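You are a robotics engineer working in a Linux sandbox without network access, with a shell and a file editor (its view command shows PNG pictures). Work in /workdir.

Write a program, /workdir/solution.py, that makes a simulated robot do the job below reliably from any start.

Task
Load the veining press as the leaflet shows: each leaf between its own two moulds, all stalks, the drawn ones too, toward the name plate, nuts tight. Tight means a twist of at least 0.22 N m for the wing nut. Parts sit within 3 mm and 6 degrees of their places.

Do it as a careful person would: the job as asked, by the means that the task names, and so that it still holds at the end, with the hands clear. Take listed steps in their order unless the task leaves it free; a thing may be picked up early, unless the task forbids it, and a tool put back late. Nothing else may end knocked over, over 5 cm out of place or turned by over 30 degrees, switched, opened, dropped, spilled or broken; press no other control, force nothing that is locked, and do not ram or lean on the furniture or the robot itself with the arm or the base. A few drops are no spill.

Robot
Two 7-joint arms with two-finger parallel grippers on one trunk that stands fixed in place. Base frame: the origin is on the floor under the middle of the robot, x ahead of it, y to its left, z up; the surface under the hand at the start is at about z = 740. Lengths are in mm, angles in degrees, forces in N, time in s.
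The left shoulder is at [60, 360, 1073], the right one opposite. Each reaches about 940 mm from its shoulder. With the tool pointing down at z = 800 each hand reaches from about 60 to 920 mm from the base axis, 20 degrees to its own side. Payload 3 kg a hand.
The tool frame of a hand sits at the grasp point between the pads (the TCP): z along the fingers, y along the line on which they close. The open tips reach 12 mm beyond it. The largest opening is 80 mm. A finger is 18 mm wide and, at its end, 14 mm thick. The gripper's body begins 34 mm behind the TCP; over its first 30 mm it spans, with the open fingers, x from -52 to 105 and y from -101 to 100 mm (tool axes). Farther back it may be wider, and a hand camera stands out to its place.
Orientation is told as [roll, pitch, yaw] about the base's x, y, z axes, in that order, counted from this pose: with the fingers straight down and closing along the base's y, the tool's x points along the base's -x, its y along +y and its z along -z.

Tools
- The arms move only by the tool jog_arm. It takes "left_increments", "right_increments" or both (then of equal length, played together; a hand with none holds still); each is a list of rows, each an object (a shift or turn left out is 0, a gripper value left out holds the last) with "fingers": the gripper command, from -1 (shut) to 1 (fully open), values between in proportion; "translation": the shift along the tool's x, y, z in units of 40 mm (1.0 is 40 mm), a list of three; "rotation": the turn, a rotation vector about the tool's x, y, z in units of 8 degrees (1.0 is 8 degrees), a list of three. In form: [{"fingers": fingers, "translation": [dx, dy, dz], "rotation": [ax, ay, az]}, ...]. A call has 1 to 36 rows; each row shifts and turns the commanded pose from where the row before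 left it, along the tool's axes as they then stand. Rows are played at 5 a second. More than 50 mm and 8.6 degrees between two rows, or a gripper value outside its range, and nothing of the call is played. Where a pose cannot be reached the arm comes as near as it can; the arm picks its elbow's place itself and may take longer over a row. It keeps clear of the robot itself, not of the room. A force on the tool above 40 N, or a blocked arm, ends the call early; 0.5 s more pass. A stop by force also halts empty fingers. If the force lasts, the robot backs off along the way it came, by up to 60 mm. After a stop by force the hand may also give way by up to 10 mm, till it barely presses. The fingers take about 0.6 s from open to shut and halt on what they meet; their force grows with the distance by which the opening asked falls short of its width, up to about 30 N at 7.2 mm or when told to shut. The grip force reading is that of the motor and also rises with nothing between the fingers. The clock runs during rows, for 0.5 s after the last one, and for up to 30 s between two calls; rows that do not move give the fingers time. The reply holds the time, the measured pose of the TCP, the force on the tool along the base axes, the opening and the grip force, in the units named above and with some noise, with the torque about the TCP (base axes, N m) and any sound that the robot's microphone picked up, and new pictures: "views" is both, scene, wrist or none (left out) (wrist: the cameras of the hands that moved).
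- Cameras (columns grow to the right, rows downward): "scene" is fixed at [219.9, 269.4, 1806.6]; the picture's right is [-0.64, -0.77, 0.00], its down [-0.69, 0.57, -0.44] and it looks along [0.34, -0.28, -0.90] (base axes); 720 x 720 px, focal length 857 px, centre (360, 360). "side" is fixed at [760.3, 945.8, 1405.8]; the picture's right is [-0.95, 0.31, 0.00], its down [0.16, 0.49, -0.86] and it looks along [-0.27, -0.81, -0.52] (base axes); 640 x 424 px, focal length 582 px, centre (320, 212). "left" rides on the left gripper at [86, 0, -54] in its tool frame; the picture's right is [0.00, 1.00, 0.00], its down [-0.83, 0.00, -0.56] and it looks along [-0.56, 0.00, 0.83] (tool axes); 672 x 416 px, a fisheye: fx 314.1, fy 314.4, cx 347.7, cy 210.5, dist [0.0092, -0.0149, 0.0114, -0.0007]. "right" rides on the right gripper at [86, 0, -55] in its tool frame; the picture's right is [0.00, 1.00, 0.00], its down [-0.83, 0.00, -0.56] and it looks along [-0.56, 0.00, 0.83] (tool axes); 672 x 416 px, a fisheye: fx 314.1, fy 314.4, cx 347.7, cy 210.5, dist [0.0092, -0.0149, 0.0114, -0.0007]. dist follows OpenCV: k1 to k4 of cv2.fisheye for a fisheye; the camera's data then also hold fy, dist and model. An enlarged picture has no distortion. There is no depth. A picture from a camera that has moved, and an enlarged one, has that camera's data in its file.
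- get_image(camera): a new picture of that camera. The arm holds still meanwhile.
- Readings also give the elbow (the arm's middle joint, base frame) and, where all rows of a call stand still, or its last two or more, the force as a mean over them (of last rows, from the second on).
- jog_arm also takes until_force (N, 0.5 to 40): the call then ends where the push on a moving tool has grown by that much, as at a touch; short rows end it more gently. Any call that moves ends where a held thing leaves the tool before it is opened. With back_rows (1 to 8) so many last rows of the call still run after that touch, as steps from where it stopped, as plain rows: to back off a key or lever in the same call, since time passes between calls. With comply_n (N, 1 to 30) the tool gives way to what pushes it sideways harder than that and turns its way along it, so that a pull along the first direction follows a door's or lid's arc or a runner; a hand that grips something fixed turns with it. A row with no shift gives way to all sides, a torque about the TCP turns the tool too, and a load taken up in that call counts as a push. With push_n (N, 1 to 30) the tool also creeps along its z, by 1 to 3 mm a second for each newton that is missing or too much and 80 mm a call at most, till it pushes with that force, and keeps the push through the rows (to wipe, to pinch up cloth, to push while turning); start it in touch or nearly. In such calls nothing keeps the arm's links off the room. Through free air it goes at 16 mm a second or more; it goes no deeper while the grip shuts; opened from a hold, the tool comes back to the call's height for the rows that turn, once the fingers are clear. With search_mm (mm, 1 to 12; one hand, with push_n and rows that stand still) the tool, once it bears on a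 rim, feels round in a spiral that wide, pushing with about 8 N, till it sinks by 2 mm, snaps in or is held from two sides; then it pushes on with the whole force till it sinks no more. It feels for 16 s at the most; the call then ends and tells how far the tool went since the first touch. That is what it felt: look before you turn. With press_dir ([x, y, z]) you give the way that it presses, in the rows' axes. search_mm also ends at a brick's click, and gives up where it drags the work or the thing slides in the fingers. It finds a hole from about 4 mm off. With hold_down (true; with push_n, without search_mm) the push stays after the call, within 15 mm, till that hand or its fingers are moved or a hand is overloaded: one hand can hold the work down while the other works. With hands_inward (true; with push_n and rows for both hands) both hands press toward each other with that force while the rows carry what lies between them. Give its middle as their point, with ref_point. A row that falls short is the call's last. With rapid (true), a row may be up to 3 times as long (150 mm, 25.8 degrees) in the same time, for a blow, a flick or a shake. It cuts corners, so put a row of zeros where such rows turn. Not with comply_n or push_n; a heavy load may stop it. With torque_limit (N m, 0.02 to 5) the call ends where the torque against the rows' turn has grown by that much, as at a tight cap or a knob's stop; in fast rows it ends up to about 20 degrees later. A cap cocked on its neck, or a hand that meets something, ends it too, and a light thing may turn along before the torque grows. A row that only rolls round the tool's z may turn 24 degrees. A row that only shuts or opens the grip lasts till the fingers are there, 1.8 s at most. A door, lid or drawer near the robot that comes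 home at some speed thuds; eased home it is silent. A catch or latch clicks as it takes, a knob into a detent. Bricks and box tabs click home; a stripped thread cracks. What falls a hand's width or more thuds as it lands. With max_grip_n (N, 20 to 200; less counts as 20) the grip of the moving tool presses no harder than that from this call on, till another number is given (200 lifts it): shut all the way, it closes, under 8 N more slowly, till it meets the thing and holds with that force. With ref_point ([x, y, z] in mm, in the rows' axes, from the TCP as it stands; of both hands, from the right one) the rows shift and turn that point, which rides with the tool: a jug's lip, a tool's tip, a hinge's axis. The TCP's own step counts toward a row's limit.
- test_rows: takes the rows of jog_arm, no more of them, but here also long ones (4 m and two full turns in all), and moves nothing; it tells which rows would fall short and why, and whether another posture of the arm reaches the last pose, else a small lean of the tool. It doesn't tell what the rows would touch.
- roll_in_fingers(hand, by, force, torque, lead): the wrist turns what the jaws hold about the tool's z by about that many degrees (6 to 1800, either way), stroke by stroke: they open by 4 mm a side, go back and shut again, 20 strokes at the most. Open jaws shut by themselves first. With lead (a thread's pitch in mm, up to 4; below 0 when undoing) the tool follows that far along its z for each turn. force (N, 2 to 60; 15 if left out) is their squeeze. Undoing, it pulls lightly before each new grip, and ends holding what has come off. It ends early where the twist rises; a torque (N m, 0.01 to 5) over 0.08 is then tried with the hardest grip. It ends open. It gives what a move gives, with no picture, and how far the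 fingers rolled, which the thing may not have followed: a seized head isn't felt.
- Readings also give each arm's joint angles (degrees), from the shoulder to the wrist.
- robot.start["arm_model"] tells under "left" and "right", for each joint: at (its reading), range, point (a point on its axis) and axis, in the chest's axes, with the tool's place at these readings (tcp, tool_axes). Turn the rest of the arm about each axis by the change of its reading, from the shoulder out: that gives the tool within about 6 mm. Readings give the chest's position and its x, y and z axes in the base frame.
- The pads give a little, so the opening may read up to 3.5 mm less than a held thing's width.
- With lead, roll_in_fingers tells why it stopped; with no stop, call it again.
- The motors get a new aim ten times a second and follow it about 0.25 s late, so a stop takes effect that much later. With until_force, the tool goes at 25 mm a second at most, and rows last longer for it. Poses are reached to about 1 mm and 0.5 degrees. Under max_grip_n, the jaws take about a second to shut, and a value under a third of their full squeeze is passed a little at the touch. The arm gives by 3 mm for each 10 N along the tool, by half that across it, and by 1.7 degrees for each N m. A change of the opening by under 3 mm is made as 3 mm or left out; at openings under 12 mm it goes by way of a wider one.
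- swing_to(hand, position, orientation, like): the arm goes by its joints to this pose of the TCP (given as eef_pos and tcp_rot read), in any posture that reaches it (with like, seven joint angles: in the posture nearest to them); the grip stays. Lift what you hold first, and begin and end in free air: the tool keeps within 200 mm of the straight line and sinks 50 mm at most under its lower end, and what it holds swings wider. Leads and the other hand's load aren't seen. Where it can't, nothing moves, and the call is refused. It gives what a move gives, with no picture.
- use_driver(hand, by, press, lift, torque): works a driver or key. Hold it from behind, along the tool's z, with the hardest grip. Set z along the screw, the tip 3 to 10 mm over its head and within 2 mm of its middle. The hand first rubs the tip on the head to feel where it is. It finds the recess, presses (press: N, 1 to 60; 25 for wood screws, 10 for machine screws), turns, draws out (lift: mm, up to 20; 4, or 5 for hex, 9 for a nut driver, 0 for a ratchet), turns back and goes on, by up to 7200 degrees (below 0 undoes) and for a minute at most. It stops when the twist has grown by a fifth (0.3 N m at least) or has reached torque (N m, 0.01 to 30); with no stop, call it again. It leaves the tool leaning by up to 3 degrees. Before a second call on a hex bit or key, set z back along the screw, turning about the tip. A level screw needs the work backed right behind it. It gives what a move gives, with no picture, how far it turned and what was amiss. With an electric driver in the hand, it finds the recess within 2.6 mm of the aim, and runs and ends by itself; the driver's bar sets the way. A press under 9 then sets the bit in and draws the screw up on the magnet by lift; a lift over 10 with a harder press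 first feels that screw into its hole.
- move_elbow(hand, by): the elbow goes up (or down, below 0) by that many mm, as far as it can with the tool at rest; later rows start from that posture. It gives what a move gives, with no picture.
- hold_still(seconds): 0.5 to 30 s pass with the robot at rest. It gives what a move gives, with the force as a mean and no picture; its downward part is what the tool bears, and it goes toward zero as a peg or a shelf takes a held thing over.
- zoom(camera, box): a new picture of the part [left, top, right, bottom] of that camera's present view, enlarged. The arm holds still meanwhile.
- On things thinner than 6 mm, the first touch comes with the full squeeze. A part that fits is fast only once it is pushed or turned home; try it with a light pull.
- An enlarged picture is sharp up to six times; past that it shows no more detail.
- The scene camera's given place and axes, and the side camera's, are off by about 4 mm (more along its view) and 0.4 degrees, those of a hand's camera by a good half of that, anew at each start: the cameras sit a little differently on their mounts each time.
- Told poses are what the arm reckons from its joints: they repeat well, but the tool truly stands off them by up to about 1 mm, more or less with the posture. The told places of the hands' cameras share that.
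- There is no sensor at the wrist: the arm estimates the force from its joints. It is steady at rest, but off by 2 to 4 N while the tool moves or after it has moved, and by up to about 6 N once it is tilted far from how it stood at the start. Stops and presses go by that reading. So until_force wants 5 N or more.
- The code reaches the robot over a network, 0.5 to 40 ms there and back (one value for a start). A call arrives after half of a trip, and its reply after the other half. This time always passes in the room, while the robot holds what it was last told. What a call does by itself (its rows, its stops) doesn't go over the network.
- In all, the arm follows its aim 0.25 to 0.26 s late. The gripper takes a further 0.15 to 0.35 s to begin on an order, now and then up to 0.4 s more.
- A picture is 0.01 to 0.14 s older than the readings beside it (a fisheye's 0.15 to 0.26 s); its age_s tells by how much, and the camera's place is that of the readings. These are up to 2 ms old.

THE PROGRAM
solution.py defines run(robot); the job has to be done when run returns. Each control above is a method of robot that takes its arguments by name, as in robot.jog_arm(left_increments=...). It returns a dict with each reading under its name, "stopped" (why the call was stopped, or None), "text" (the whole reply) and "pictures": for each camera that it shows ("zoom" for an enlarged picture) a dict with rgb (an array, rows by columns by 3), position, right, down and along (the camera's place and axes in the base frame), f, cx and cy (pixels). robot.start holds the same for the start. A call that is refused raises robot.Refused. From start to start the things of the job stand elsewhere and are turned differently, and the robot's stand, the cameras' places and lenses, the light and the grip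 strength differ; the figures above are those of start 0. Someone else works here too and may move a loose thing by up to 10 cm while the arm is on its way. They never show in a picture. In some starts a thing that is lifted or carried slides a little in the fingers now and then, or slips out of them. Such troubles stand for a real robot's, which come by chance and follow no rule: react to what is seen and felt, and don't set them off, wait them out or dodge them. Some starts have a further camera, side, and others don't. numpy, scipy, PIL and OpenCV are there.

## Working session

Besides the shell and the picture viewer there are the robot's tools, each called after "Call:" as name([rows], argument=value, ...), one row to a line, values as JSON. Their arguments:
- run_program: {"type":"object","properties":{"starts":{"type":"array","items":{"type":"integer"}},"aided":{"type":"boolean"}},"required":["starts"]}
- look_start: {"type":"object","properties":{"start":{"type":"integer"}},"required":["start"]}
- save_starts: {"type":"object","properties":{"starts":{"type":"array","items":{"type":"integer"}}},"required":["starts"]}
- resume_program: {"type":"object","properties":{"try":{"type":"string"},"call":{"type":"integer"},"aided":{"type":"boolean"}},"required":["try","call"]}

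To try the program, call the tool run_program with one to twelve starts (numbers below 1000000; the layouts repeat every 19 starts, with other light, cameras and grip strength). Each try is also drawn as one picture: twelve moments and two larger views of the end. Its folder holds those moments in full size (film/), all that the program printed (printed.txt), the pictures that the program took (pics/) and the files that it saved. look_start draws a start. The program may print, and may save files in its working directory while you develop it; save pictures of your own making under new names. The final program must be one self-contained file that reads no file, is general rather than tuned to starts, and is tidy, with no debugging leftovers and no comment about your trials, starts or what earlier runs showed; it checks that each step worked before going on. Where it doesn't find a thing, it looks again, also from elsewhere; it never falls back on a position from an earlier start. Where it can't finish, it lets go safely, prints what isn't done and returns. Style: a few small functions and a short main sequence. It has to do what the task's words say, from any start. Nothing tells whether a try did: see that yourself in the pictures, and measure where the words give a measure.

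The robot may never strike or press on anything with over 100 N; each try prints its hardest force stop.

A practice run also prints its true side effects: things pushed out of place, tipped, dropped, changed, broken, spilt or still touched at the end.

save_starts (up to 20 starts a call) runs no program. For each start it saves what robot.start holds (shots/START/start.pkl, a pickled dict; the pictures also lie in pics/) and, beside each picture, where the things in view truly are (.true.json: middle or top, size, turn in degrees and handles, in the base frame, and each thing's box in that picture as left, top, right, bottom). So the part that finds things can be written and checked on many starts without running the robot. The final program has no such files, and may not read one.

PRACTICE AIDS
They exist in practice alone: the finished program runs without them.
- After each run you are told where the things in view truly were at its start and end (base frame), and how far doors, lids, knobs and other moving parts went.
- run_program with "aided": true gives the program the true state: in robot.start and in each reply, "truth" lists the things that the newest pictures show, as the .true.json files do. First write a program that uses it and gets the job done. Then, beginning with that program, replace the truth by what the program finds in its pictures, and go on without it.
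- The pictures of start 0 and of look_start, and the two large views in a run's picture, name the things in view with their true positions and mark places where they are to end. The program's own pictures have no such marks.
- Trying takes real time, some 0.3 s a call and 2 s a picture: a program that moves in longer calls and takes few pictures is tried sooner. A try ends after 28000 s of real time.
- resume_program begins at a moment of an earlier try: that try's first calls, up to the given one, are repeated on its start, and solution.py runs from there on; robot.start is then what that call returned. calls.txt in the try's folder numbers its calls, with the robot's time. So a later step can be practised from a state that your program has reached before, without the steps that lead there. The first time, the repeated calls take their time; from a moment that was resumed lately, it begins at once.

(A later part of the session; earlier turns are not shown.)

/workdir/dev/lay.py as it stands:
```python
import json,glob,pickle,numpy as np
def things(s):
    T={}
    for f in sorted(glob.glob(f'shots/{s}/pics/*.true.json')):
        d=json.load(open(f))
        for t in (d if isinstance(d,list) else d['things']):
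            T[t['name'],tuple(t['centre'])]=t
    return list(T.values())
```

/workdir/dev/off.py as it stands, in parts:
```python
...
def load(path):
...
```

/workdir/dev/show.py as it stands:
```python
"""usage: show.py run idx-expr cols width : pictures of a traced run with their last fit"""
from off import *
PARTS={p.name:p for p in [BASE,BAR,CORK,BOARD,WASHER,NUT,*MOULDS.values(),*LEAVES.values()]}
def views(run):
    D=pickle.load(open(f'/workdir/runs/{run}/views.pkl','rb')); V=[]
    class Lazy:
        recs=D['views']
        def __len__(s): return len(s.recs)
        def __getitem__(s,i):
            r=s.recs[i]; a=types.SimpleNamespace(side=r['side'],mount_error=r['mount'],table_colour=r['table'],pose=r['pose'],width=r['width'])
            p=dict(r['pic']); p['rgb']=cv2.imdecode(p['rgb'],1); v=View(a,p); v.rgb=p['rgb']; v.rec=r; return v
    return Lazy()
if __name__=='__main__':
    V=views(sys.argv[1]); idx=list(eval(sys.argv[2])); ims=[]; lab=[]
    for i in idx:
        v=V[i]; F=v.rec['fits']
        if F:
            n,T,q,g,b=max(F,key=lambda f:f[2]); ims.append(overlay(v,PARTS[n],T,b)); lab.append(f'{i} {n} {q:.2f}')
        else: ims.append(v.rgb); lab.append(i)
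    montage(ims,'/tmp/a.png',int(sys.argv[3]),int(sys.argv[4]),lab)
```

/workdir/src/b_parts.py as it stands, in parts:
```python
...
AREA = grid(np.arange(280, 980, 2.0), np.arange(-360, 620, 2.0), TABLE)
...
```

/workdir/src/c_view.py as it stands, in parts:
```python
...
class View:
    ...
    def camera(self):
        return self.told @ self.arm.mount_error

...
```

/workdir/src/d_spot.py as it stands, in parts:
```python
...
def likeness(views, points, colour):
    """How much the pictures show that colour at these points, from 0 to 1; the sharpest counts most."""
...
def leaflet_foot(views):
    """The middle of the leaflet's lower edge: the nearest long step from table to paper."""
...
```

```bash
cd /workdir && grep "fit base\|fit .* mould\|=====" runs/022_start2/printed.txt | cut -c1-150 | head -90
```

```text
[1 2s] ===== g
[85 104s] ===== stack_plate blue mould
[89 109s]   fit blue mould v21 q1.00 [640.8 364.7 740.6] y-268.7 t0.2 d [-0.3 -0.8  0.6 -0.2  0.1  1.3]
[95 117s]   fit blue mould v22 q0.99 [641.4 365.2 741. ] y-88.8 t0.2 d [-0.5  0.5  0.3 -0.2 -0.1 -0. ]
[103 129s]   fit base v23 q0.92 [499.8 160.4 740. ] y-5.7 t0.0 d [ 0.1 -0.9 -0.   0.  -0.   0. ]
[105 130s]   fit blue mould v24 q1.00 [533.  247.3 876.6] y-6.0 t0.2 d [ 0.  -0.3  0.2  0.   0.   0. ]
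[120 153s]   fit blue mould v25 q0.82 [500.6 160.9 759. ] y-5.9 t0.5 d [ 0.7  0.6  1.1 -0.5  0.1 -0.2]
[120 153s] ===== lay_leaf rose leaf
[139 184s]   fit base v28 q0.66 [500.6 160.5 739.9] y-5.1 t0.0 d [ 0.8  0.2 -0.1 -0.   0.   0.7]
[152 199s] ===== stack_plate blue mould True
[158 207s]   fit blue mould v31 q0.98 [778.4 -69.6 740.2] y-264.3 t0.4 d [-0.6  0.7  0.2 -0.3  0.2  0.7]
[227 237s]   fit blue mould v36 q0.58 [499.9 160.2 770.2] y-6.6 t5.0 d [-0.7 -0.3  2.3  4.7 -1.6 -1.6]
[231 242s]   fit blue mould v37 q1.00 [777.2 -69.2 739.9] y-264.5 t0.1 d [-0.4 -2.2 -0.1  0.1 -0.   0.5]
[237 249s]   fit blue mould v38 q1.00 [777.7 -69.5 739.8] y-84.5 t0.2 d [ 0.4  0.5 -0.1  0.2  0.1 -0. ]
[245 261s]   fit base v39 q0.95 [499.7 161.5 739.6] y-5.9 t0.0 d [-1.   0.9 -0.4 -0.   0.  -0.8]
[247 262s]   fit blue mould v40 q0.95 [467.4  72.9 876.8] y-5.2 t0.4 d [-0.3 -0.4  0.6 -0.3  0.1 -0. ]
[262 285s]   fit blue mould v41 q0.79 [499.  160.7 768.4] y-5.9 t1.6 d [-0.6 -0.8  0.7  1.6  0.   0. ]
[262 285s] ===== stack_plate yellow mould
[266 290s]   fit yellow mould v42 q1.00 [527.2 -26.1 739.7] y78.6 t0.2 d [-0.  -0.2 -0.3  0.  -0.2 -1.4]
[271 298s]   fit yellow mould v43 q1.00 [781.7 356.7 740.5] y-261.3 t0.1 d [-0.6 -1.6  0.5 -0.   0.1 -1.3]
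[277 305s]   fit yellow mould v44 q0.99 [781.8 357.1 740.6] y-81.3 t0.1 d [-0.4  0.2  0.1 -0.   0.  -0. ]
[285 318s]   fit base v45 q0.97 [499.8 160.3 739.8] y-5.9 t0.0 d [ 0.2 -1.2 -0.2 -0.  -0.  -0. ]
[287 319s]   fit yellow mould v46 q0.99 [533.4 248.7 876.8] y-6.0 t0.4 d [-0.2 -1.  -0.2 -0.1 -0.1  0.2]
[305 345s]   fit yellow mould v47 q0.83 [500.3 160.8 779.1] y-5.8 t0.3 d [ 0.5  0.6  1.3  0.  -0.3  0.2]
[305 345s] ===== lay_leaf round leaf
[323 375s]   fit base v50 q0.62 [500.1 159.3 739.9] y-5.8 t0.0 d [ 0.4 -0.9 -0.1 -0.  -0.   0.2]
[335 389s] ===== stack_plate yellow mould True
[339 394s]   fit yellow mould v53 q1.00 [527.4 -26.  740.3] y78.7 t0.3 d [-0.9 -0.6  0.3  0.1  0.3 -1.3]
[345 400s]   fit yellow mould v54 q1.00 [527.6 -25.8 740.6] y-101.2 t0.2 d [-0.2  0.1  0.4  0.1  0.2  0.1]
[353 413s]   fit base v55 q1.00 [500.  160.3 739.7] y-5.9 t0.0 d [-0.2  1.  -0.3 -0.  -0.  -0.1]
[355 414s]   fit yellow mould v56 q0.98 [532.  246.9 875.5] y-5.8 t0.2 d [ 0.2  0.  -0.5 -0.1 -0.  -0.1]
[369 434s]   fit yellow mould v57 q0.70 [500.7 160.9 788.7] y-6.1 t0.8 d [ 0.6  0.7  1.  -0.8  0.  -0.2]
[369 434s] ===== stack_plate red mould
[373 440s]   fit red mould v58 q1.00 [547.3 316.3 740.7] y-265.0 t0.1 d [ 0.3 -0.3  0.7 -0.1  0.1  0. ]
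[379 447s]   fit red mould v59 q0.99 [547.5 316.4 740.7] y-85.0 t0.1 d [-0.1  0.2  0.  -0.1  0.   0. ]
[387 458s]   fit base v60 q0.97 [500.  160.3 739.9] y-5.9 t0.0 d [ 0.   0.  -0.1 -0.  -0.   0. ]
[389 460s]   fit red mould v61 q1.00 [534.4 247.4 876.3] y-6.2 t0.2 d [ 0.5  0.3  0.2  0.1 -0.  -0.1]
[423 502s]   fit red mould v62 q0.88 [499.3 160.9 798.7] y-5.7 t0.2 d [-0.8  0.5  0.8 -0.1 -0.2  0.2]
[423 502s] ===== lay_leaf willow leaf
[441 532s]   fit base v65 q0.76 [500.  158.7 740. ] y-5.8 t0.0 d [ 0.2 -1.6 -0.   0.  -0.   0.1]
[453 546s] ===== stack_plate red mould True
[457 550s]   fit red mould v68 q1.00 [648.4 -65.  740.3] y76.7 t0.2 d [-0.6 -1.7  0.3 -0.1  0.2  1.7]
[558 578s]   fit red mould v73 q0.69 [500.4 158.5 802.2] y-6.0 t3.7 d [ 0.4 -0.1 -5.8 -3.7 -0.3 -0.3]
[562 582s]   fit red mould v74 q1.00 [648.3 -65.4 739.7] y76.5 t0.2 d [ 0.  -1.4 -0.3  0.1 -0.1  1.5]
[570 589s]   fit red mould v75 q1.00 [648.4 -65.4 739.7] y-103.5 t0.1 d [-0.   0.1  0.1  0.1  0.  -0. ]
[578 601s]   fit base v76 q0.90 [499.7 161.2 739.8] y-6.0 t0.0 d [-0.6  2.4 -0.2  0.   0.  -0.2]
[580 602s]   fit red mould v77 q0.90 [471.6  71.1 876.3] y-5.9 t0.1 d [ 0.3 -0.3  0.5 -0.   0.1 -0. ]
[594 622s]   fit red mould v78 q0.89 [499.  161.  807.5] y-5.8 t0.2 d [-0.7 -0.2 -0.2  0.1  0.2  0.1]
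[594 622s] ===== stack_plate press bar
[613 651s]   fit base v81 q0.83 [499.5 157.  740.1] y-5.7 t0.0 d [ 0.3 -4.2  0.1  0.  -0.   0.2]
```

View /workdir/runs/022_start2/film.png

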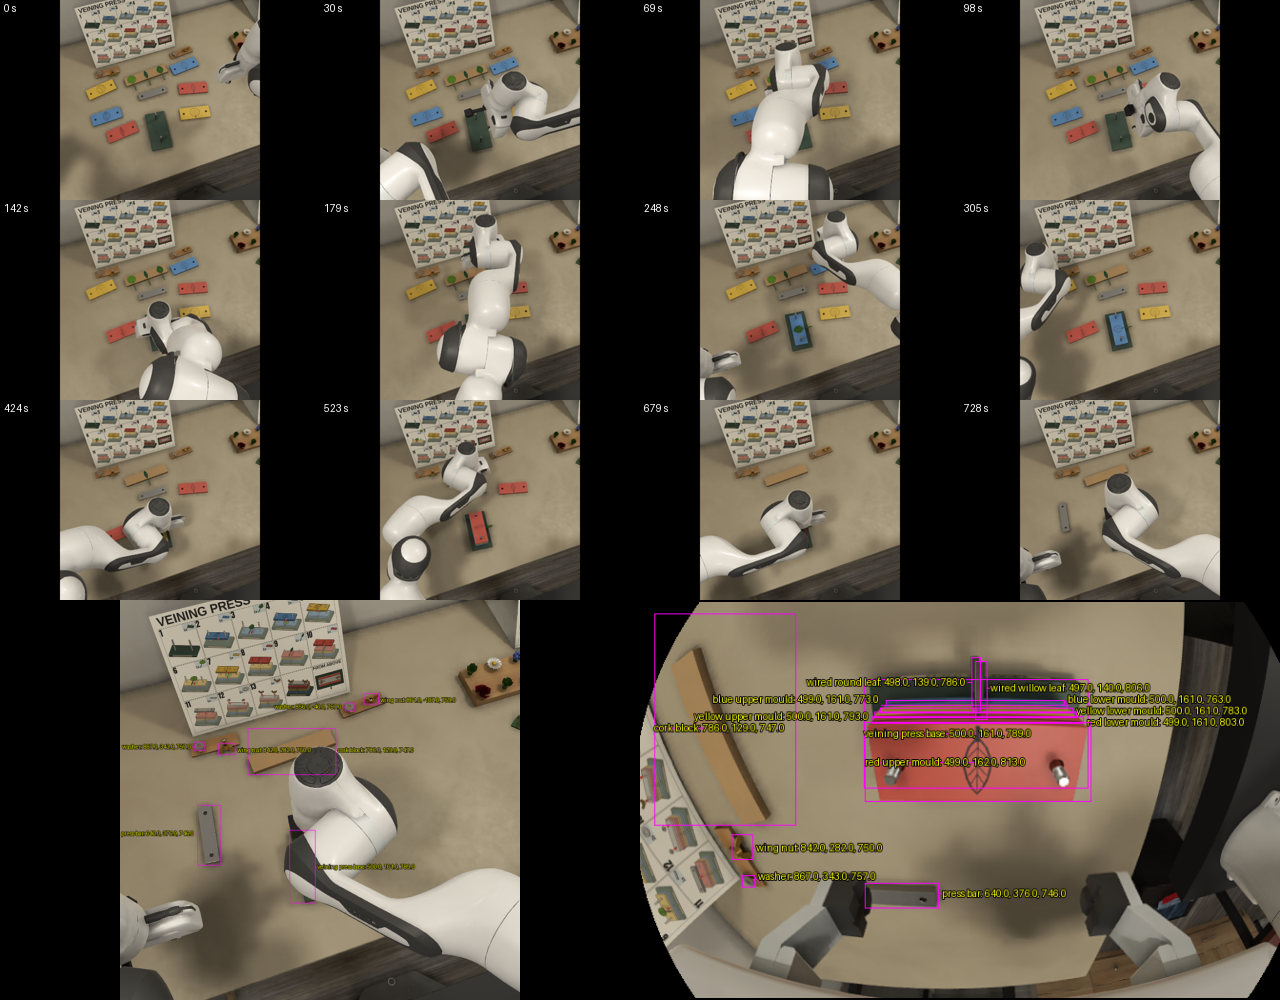

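```bash
cd /workdir/dev && python show.py 022_start2 "[23,28,45,50,60,65,76,81]" 2 700
```

```text
(no output)
```

View /tmp/a.png

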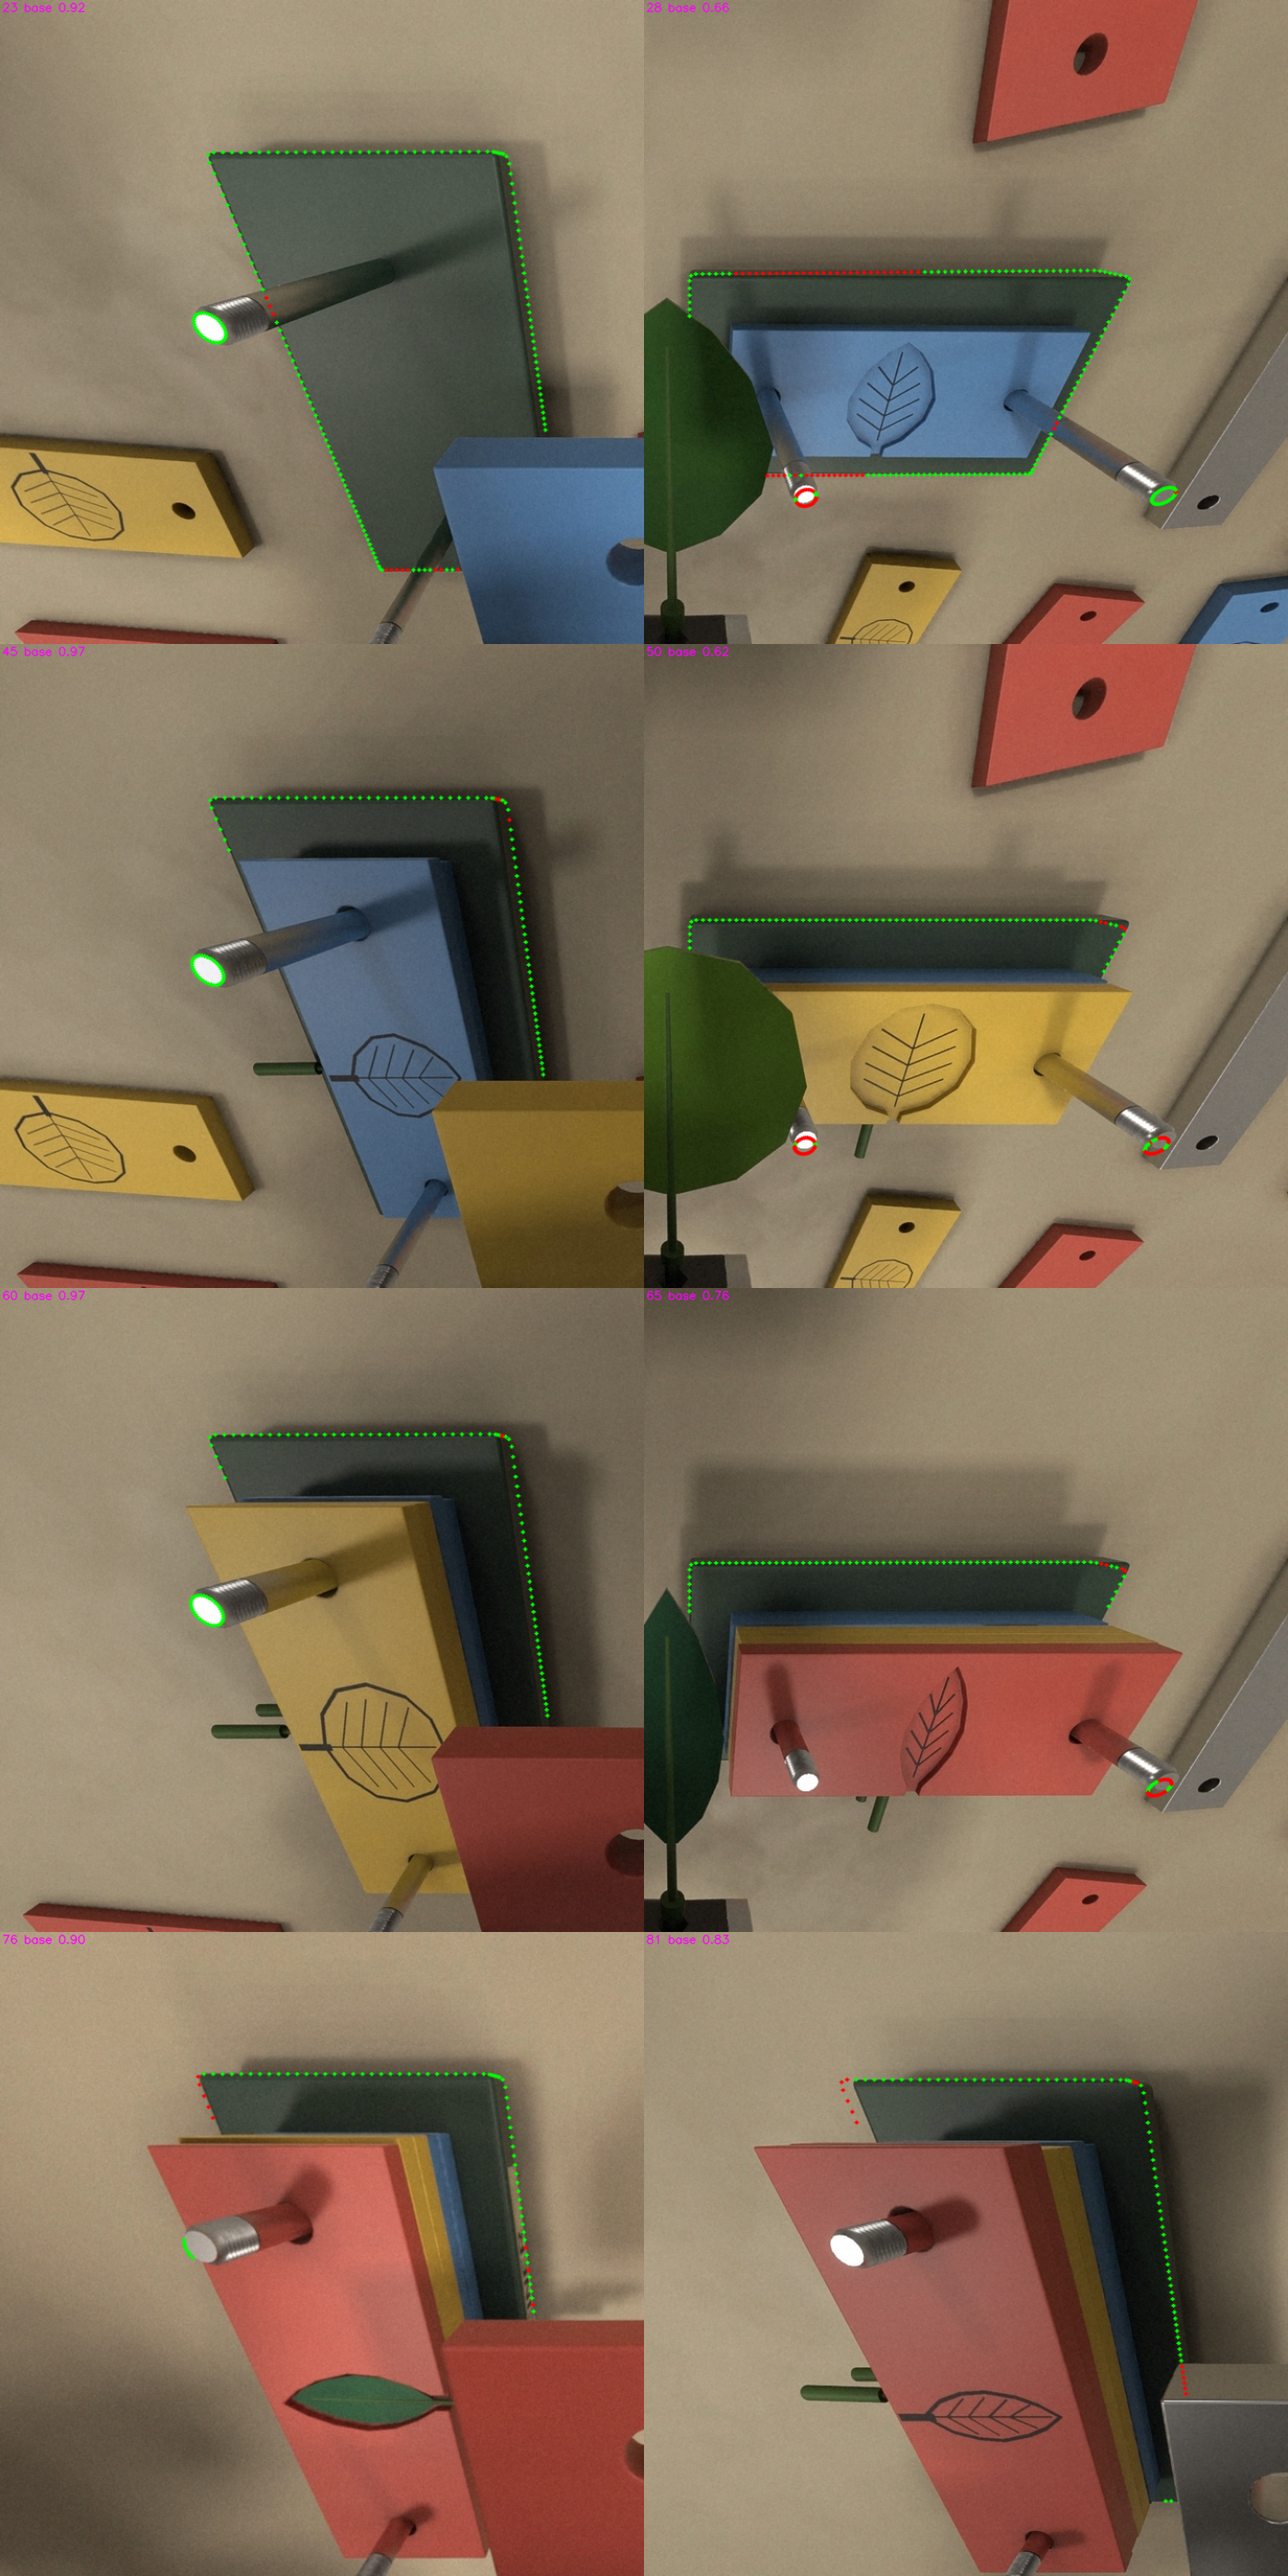

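```bash
cd /workdir && head -8 runs/022_start2/calls.txt | cut -c1-160; tail -3 runs/022_start2/calls.txt | cut -c1-160; grep -c test_rows runs/022_start2/calls.txt; ls shots | head -30 | tr '\n' ' '; python - <<'E'
import json,glob
f=sorted(glob.glob('/workdir/shots/2/**/*scene*.true.json',recursive=True))
print(f)
for t in json.load(open(f[0])) if isinstance(json.load(open(f[0])),list) else json.load(open(f[0])).get('things',[]):
    print({k:v for k,v in t.items() if k!='box'})
E
```

```text
1 2.1 s jog_arm
2 3.1 s jog_arm
3 6.6 s jog_arm
4 7.7 s hold_still
5 7.7 s zoom
6 9.9 s jog_arm
7 11.0 s hold_still
8 11.0 s zoom
674 726.7 s jog_arm
675 727.8 s hold_still
676 727.8 s zoom
154
0 1 10 11 12 13 14 15 16 17 18 2 3 4 5 6 7 8 9 ['/workdir/shots/2/pics/000_scene.true.json']
{'name': 'veining press base', 'centre': [500.0, 162.0, 789.0], 'size': [170.0, 90.0, 98.0], 'yaw': -6.0, 'tilt': 0, 'foot_top_z': [740.0, 838.0]}
{'name': 'blue lower mould', 'centre': [641.0, 365.0, 745.0], 'size': [138.0, 56.0, 10.0], 'yaw': -89.0, 'tilt': 0, 'foot_top_z': [740.0, 750.0]}
{'name': 'wired rose leaf', 'centre': [773.0, 54.0, 755.0], 'size': [33.0, 84.0, 5.0], 'yaw': -86.0, 'tilt': 0, 'foot_top_z': [752.0, 757.0]}
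{'name': 'blue upper mould', 'centre': [778.0, -69.0, 745.0], 'size': [138.0, 56.0, 10.0], 'yaw': -84.0, 'tilt': 0, 'foot_top_z': [740.0, 750.0]}
{'name': 'yellow lower mould', 'centre': [782.0, 357.0, 745.0], 'size': [138.0, 56.0, 10.0], 'yaw': -81.0, 'tilt': 0, 'foot_top_z': [740.0, 750.0]}
{'name': 'wired round leaf', 'centre': [764.0, 202.0, 755.0], 'size': [44.0, 84.0, 5.0], 'yaw': -86.0, 'tilt': 0, 'foot_top_z': [752.0, 757.0]}
{'name': 'yellow upper mould', 'centre': [527.0, -26.0, 745.0], 'size': [138.0, 56.0, 10.0], 'yaw': -101.0, 'tilt': 0, 'foot_top_z': [740.0, 750.0]}
{'name': 'red lower mould', 'centre': [547.0, 317.0, 745.0], 'size': [138.0, 56.0, 10.0], 'yaw': -85.0, 'tilt': 0, 'foot_top_z': [740.0, 750.0]}
{'name': 'wired willow leaf', 'centre': [768.0, 128.0, 755.0], 'size': [17.0, 84.0, 5.0], 'yaw': -86.0, 'tilt': 0, 'foot_top_z': [752.0, 757.0]}
{'name': 'red upper mould', 'centre': [649.0, -65.0, 745.0], 'size': [138.0, 56.0, 10.0], 'yaw': -103.0, 'tilt': 0, 'foot_top_z': [740.0, 750.0]}
{'name': 'press bar', 'centre': [684.0, 129.0, 746.0], 'size': [138.0, 32.0, 12.0], 'yaw': -90.0, 'tilt': 0, 'foot_top_z': [740.0, 752.0]}
{'name': 'washer', 'centre': [867.0, 343.0, 757.0], 'size': [22.0, 22.0, 2.0], 'yaw': -91.0, 'tilt': 0, 'foot_top_z': [756.0, 758.0]}
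{'name': 'washer', 'centre': [856.0, -46.0, 757.0], 'size': [22.0, 22.0, 2.0], 'yaw': -86.0, 'tilt': 0, 'foot_top_z': [756.0, 758.0]}
{'name': 'wing nut', 'centre': [842.0, 282.0, 750.0], 'size': [40.0, 16.0, 22.0], 'yaw': -96.0, 'tilt': 151, 'foot_top_z': [737.0, 764.0]}
{'name': 'wing nut', 'centre': [861.0, -107.0, 759.0], 'size': [40.0, 16.0, 22.0], 'yaw': -86.0, 'tilt': 0, 'foot_top_z': [748.0, 770.0]}
{'name': 'red rose pick', 'centre': [777.0, -377.0, 769.0], 'size': [39.0, 42.0, 41.0], 'yaw': -90.0, 'tilt': 0, 'foot_top_z': [748.0, 789.0]}
```

```bash
cd /workdir/dev && cat t_spot.py | head -50; cat t_lay.py | head -60; python show.py 022_start2 "[20]" 1 900
```

```text
from off import *
#AREA=grid(np.arange(300,960,2.),np.arange(-340,600,2.),TABLE)
from collections import defaultdict
CAL=pickle.load(open('cal2.pkl','rb'));R=defaultdict(list)
for path in SETS:
    V,truth,arms=load(path); S=[v for v in V if v.tag[0]=='survey']; t0=time.time()
    F=pose(leaflet_foot(S))
    print(path[18:29],F[:2,3],yaw_of(F),[ (t['centre'],t['yaw']) for t in truth if t['name']=='leaflet'])
    for a in arms.values(): a.mount_error=nudge(CAL[path,a.side])
    for part,key in [(BASE,'base'),*[(m,c) for c,m in MOULDS.items()],*[(l,l.name) for l in LEAVES.values()],(BAR,'bar'),(CORK,'cork'),(WASHER,'washer'),(NUT,'wing nut')]:
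        ts=[t for t in truth if key in t['name'] and 'pick' not in t['name'] and (key not in MOULDS or 'mould' in t['name'])]
        f=[(s,T) for s,T in spot(S,part,AREA,TABLE+part.rest) if T[0,3]<F[0,3]-6 or abs(T[1,3]-F[1,3])>400]
        good=[];bad=[0];err=[];ye=[]
        for s,T in f:
            d=[norm(T[:2,3]-tpose(t)[:2,3]) for t in ts]
            if min(d)<20: good.append(s); err.append(min(d)); e=wrap(yaw_of(T)-ts[np.argmin(d)]['yaw']); ye.append(abs(e) if 'leaf' in key else abs(wrap(2*e)/2))
            else: bad.append(s)
        if len(good)<len(ts) or min(good)<max(bad): print('   !!',key,good,[(round(s,2),T[:2,3]) for s,T in f[:4]])
        R[key].append((min(good or [0]),max(bad),max(err or [0]),max(ye or [0])))
for k,a in R.items():
    a=np.array(a); print(k,'min good %.2f max bad %.2f err %.1f yaw %.0f'%(a[:,0].min(),a[:,1].max(),a[:,2].max(),a[:,3].max()))
import sys; sys.path.insert(0,'dev')
from off import *
from lay import things
def rect(t,g=0): return carry(tpose(t),np.array([(x,y,0) for x in np.linspace(-1,1,45) for y in (-1,1)]+[(x,y,0) for y in np.linspace(-1,1,20) for x in (-1,1)])*[t['size'][0]/2,t['size'][1]/2,0])[:,:2]
from scipy.spatial.distance import cdist
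for s in range(19):
    T=things(s); g=lambda n:[t for t in T if n in t['name']]
    foot=round((max(t['centre'][0] for t in g('washer')+g('wing nut'))+38)/50)*50
    bar,base=g('press bar')[0],g('base')[0]; leaves=g('wired')
    if g('cork'): cork=g('cork')[0]
    else:
        c=np.mean([tpose(t)[:3,3] for t in leaves],0); cork=dict(name='cork',centre=c-carry(pose(yaw=leaves[0]['yaw']),(0,2,0)),yaw=leaves[0]['yaw'],size=[215,46,14],foot_top_z=[740,754])
    need=max(0,bar['centre'][0]-(foot-72)); B=pose((-need,0,0))@tpose(bar); C=tpose(cork)
    if C[0,1]<0: C=C@pose(yaw=180)
    if B[0,1]<0: B=B@pose(yaw=180)
    pts=carry(inv(C)@B,np.array([(-69,-18,0),(69,-18,0),(-10,-34,0),(10,-34,0)])); pts=pts[abs(pts[:,0])<110]
    cs=max(0,23-pts[:,1].min()) if need else 0
    free=next((d for d in range(0,150) if cdist(rect(cork)-d*C[:2,1],rect(base)).min()<3),150)
    Bs=carry(tpose(base),[(-52,0,0),(52,0,0)])[:,:2]
    print(s,'foot',foot,'bar',bar['centre'][:2],bar['yaw'],'need',need,'cork',np.round(cork['centre'][:2]),cork['yaw'],'shift %.0f free %d'%(cs,free),'base',base['centre'][:2],base['yaw'],'L %.0f R %.0f'%tuple(norm(Bs-(60,y),axis=1).max() for y in(360,-360)),'mould max x-foot',max(t['centre'][0] for t in g('mould'))-foot,'nut d',[int(norm(np.array(t['centre'][:2])-(60,360 if t['centre'][1]>100 else -360))) for t in g('washer')+g('wing nut')])
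```

View /tmp/a.png

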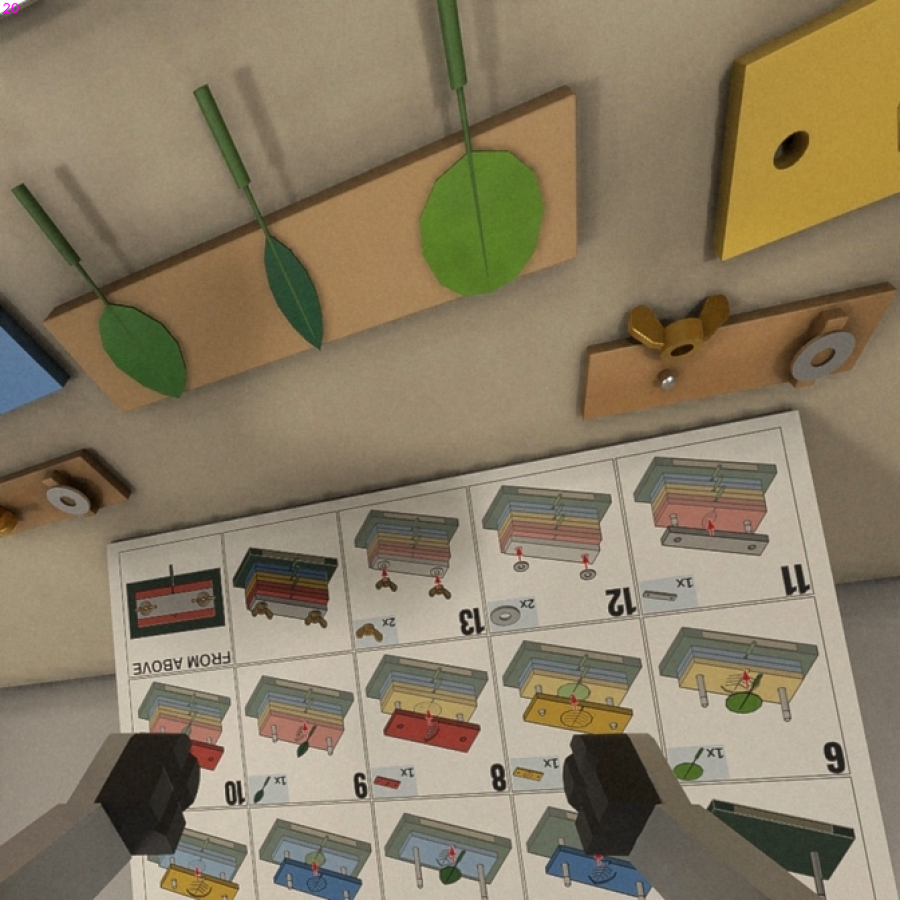

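```bash
cd /workdir/dev && cat > /tmp/q.py <<'E'
from show import *
V=views('022_start2'); v=V[20]; s=v.rgb.shape[1]/900
print(v.rgb.shape)
for u in [(108,545),(797,412),(450,478)]:
  for z in (740,743):
    d=v.camera[:3,:3]@np.r_[(np.array(u)*s-v.centre)/v.focal,1]; o=v.camera[:3,3]; print(u,z,o+d*(z-o[2])/d[2])
S=[V[i] for i in range(4)]
for vs in (S,S+[v],[v]):
    paper=cv2.blur(likeness(vs,AREA,'steel'),(5,211),borderType=cv2.BORDER_CONSTANT)
    print(leaflet_foot(vs),paper[254,300:325])
import json
for s in (0,2,3,10,12):
  for f in glob.glob(f'/workdir/shots/{s}/pics/*.true.json'):
    for t in json.load(open(f)):
        if 'leaflet' in t['name']: print(s,t)
E
python /tmp/q.py 2>&1 | cut -c1-250 || true; cp /tmp/q.py q.py; python q.py | cut -c1-250
```

```text
Traceback (most recent call last):
  File "/tmp/q.py", line 1, in <module>
    from show import *
ModuleNotFoundError: No module named 'show'
(672, 672, 3)
(108, 545) 740 [914.77 -75.8  740.  ]
(108, 545) 743 [911.99 -72.22 743.  ]
(797, 412) 740 [912.05 357.25 740.  ]
(797, 412) 743 [909.31 355.01 743.  ]
(450, 478) 740 [912.43 173.32 740.  ]
(450, 478) 743 [909.68 173.55 743.  ]
[908. 142. 740.] [0.05 0.05 0.06 0.06 0.06 0.06 0.07 0.07 0.08 0.09 0.13 0.2  0.3  0.44 0.59 0.73 0.84 0.92 0.96 0.97 0.98 0.97 0.97 0.97 0.96]
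[912. 148. 740.] [0.03 0.03 0.03 0.03 0.03 0.03 0.03 0.03 0.03 0.03 0.05 0.09 0.13 0.19 0.33 0.51 0.66 0.81 0.94 0.99 0.99 0.99 0.98 0.98 0.98]
[912. 148. 740.] [0.02 0.02 0.02 0.03 0.03 0.02 0.02 0.02 0.02 0.02 0.04 0.06 0.1  0.14 0.28 0.46 0.63 0.79 0.94 0.99 0.99 0.99 0.99 0.98 0.98]Traceback (most recent call last):
  File "/workdir/dev/q.py", line 15, in <module>
    if 'leaflet' in t['name']: print(s,t)
                    ~^^^^^^^^
TypeError: string indices must be integers, not 'str'
```

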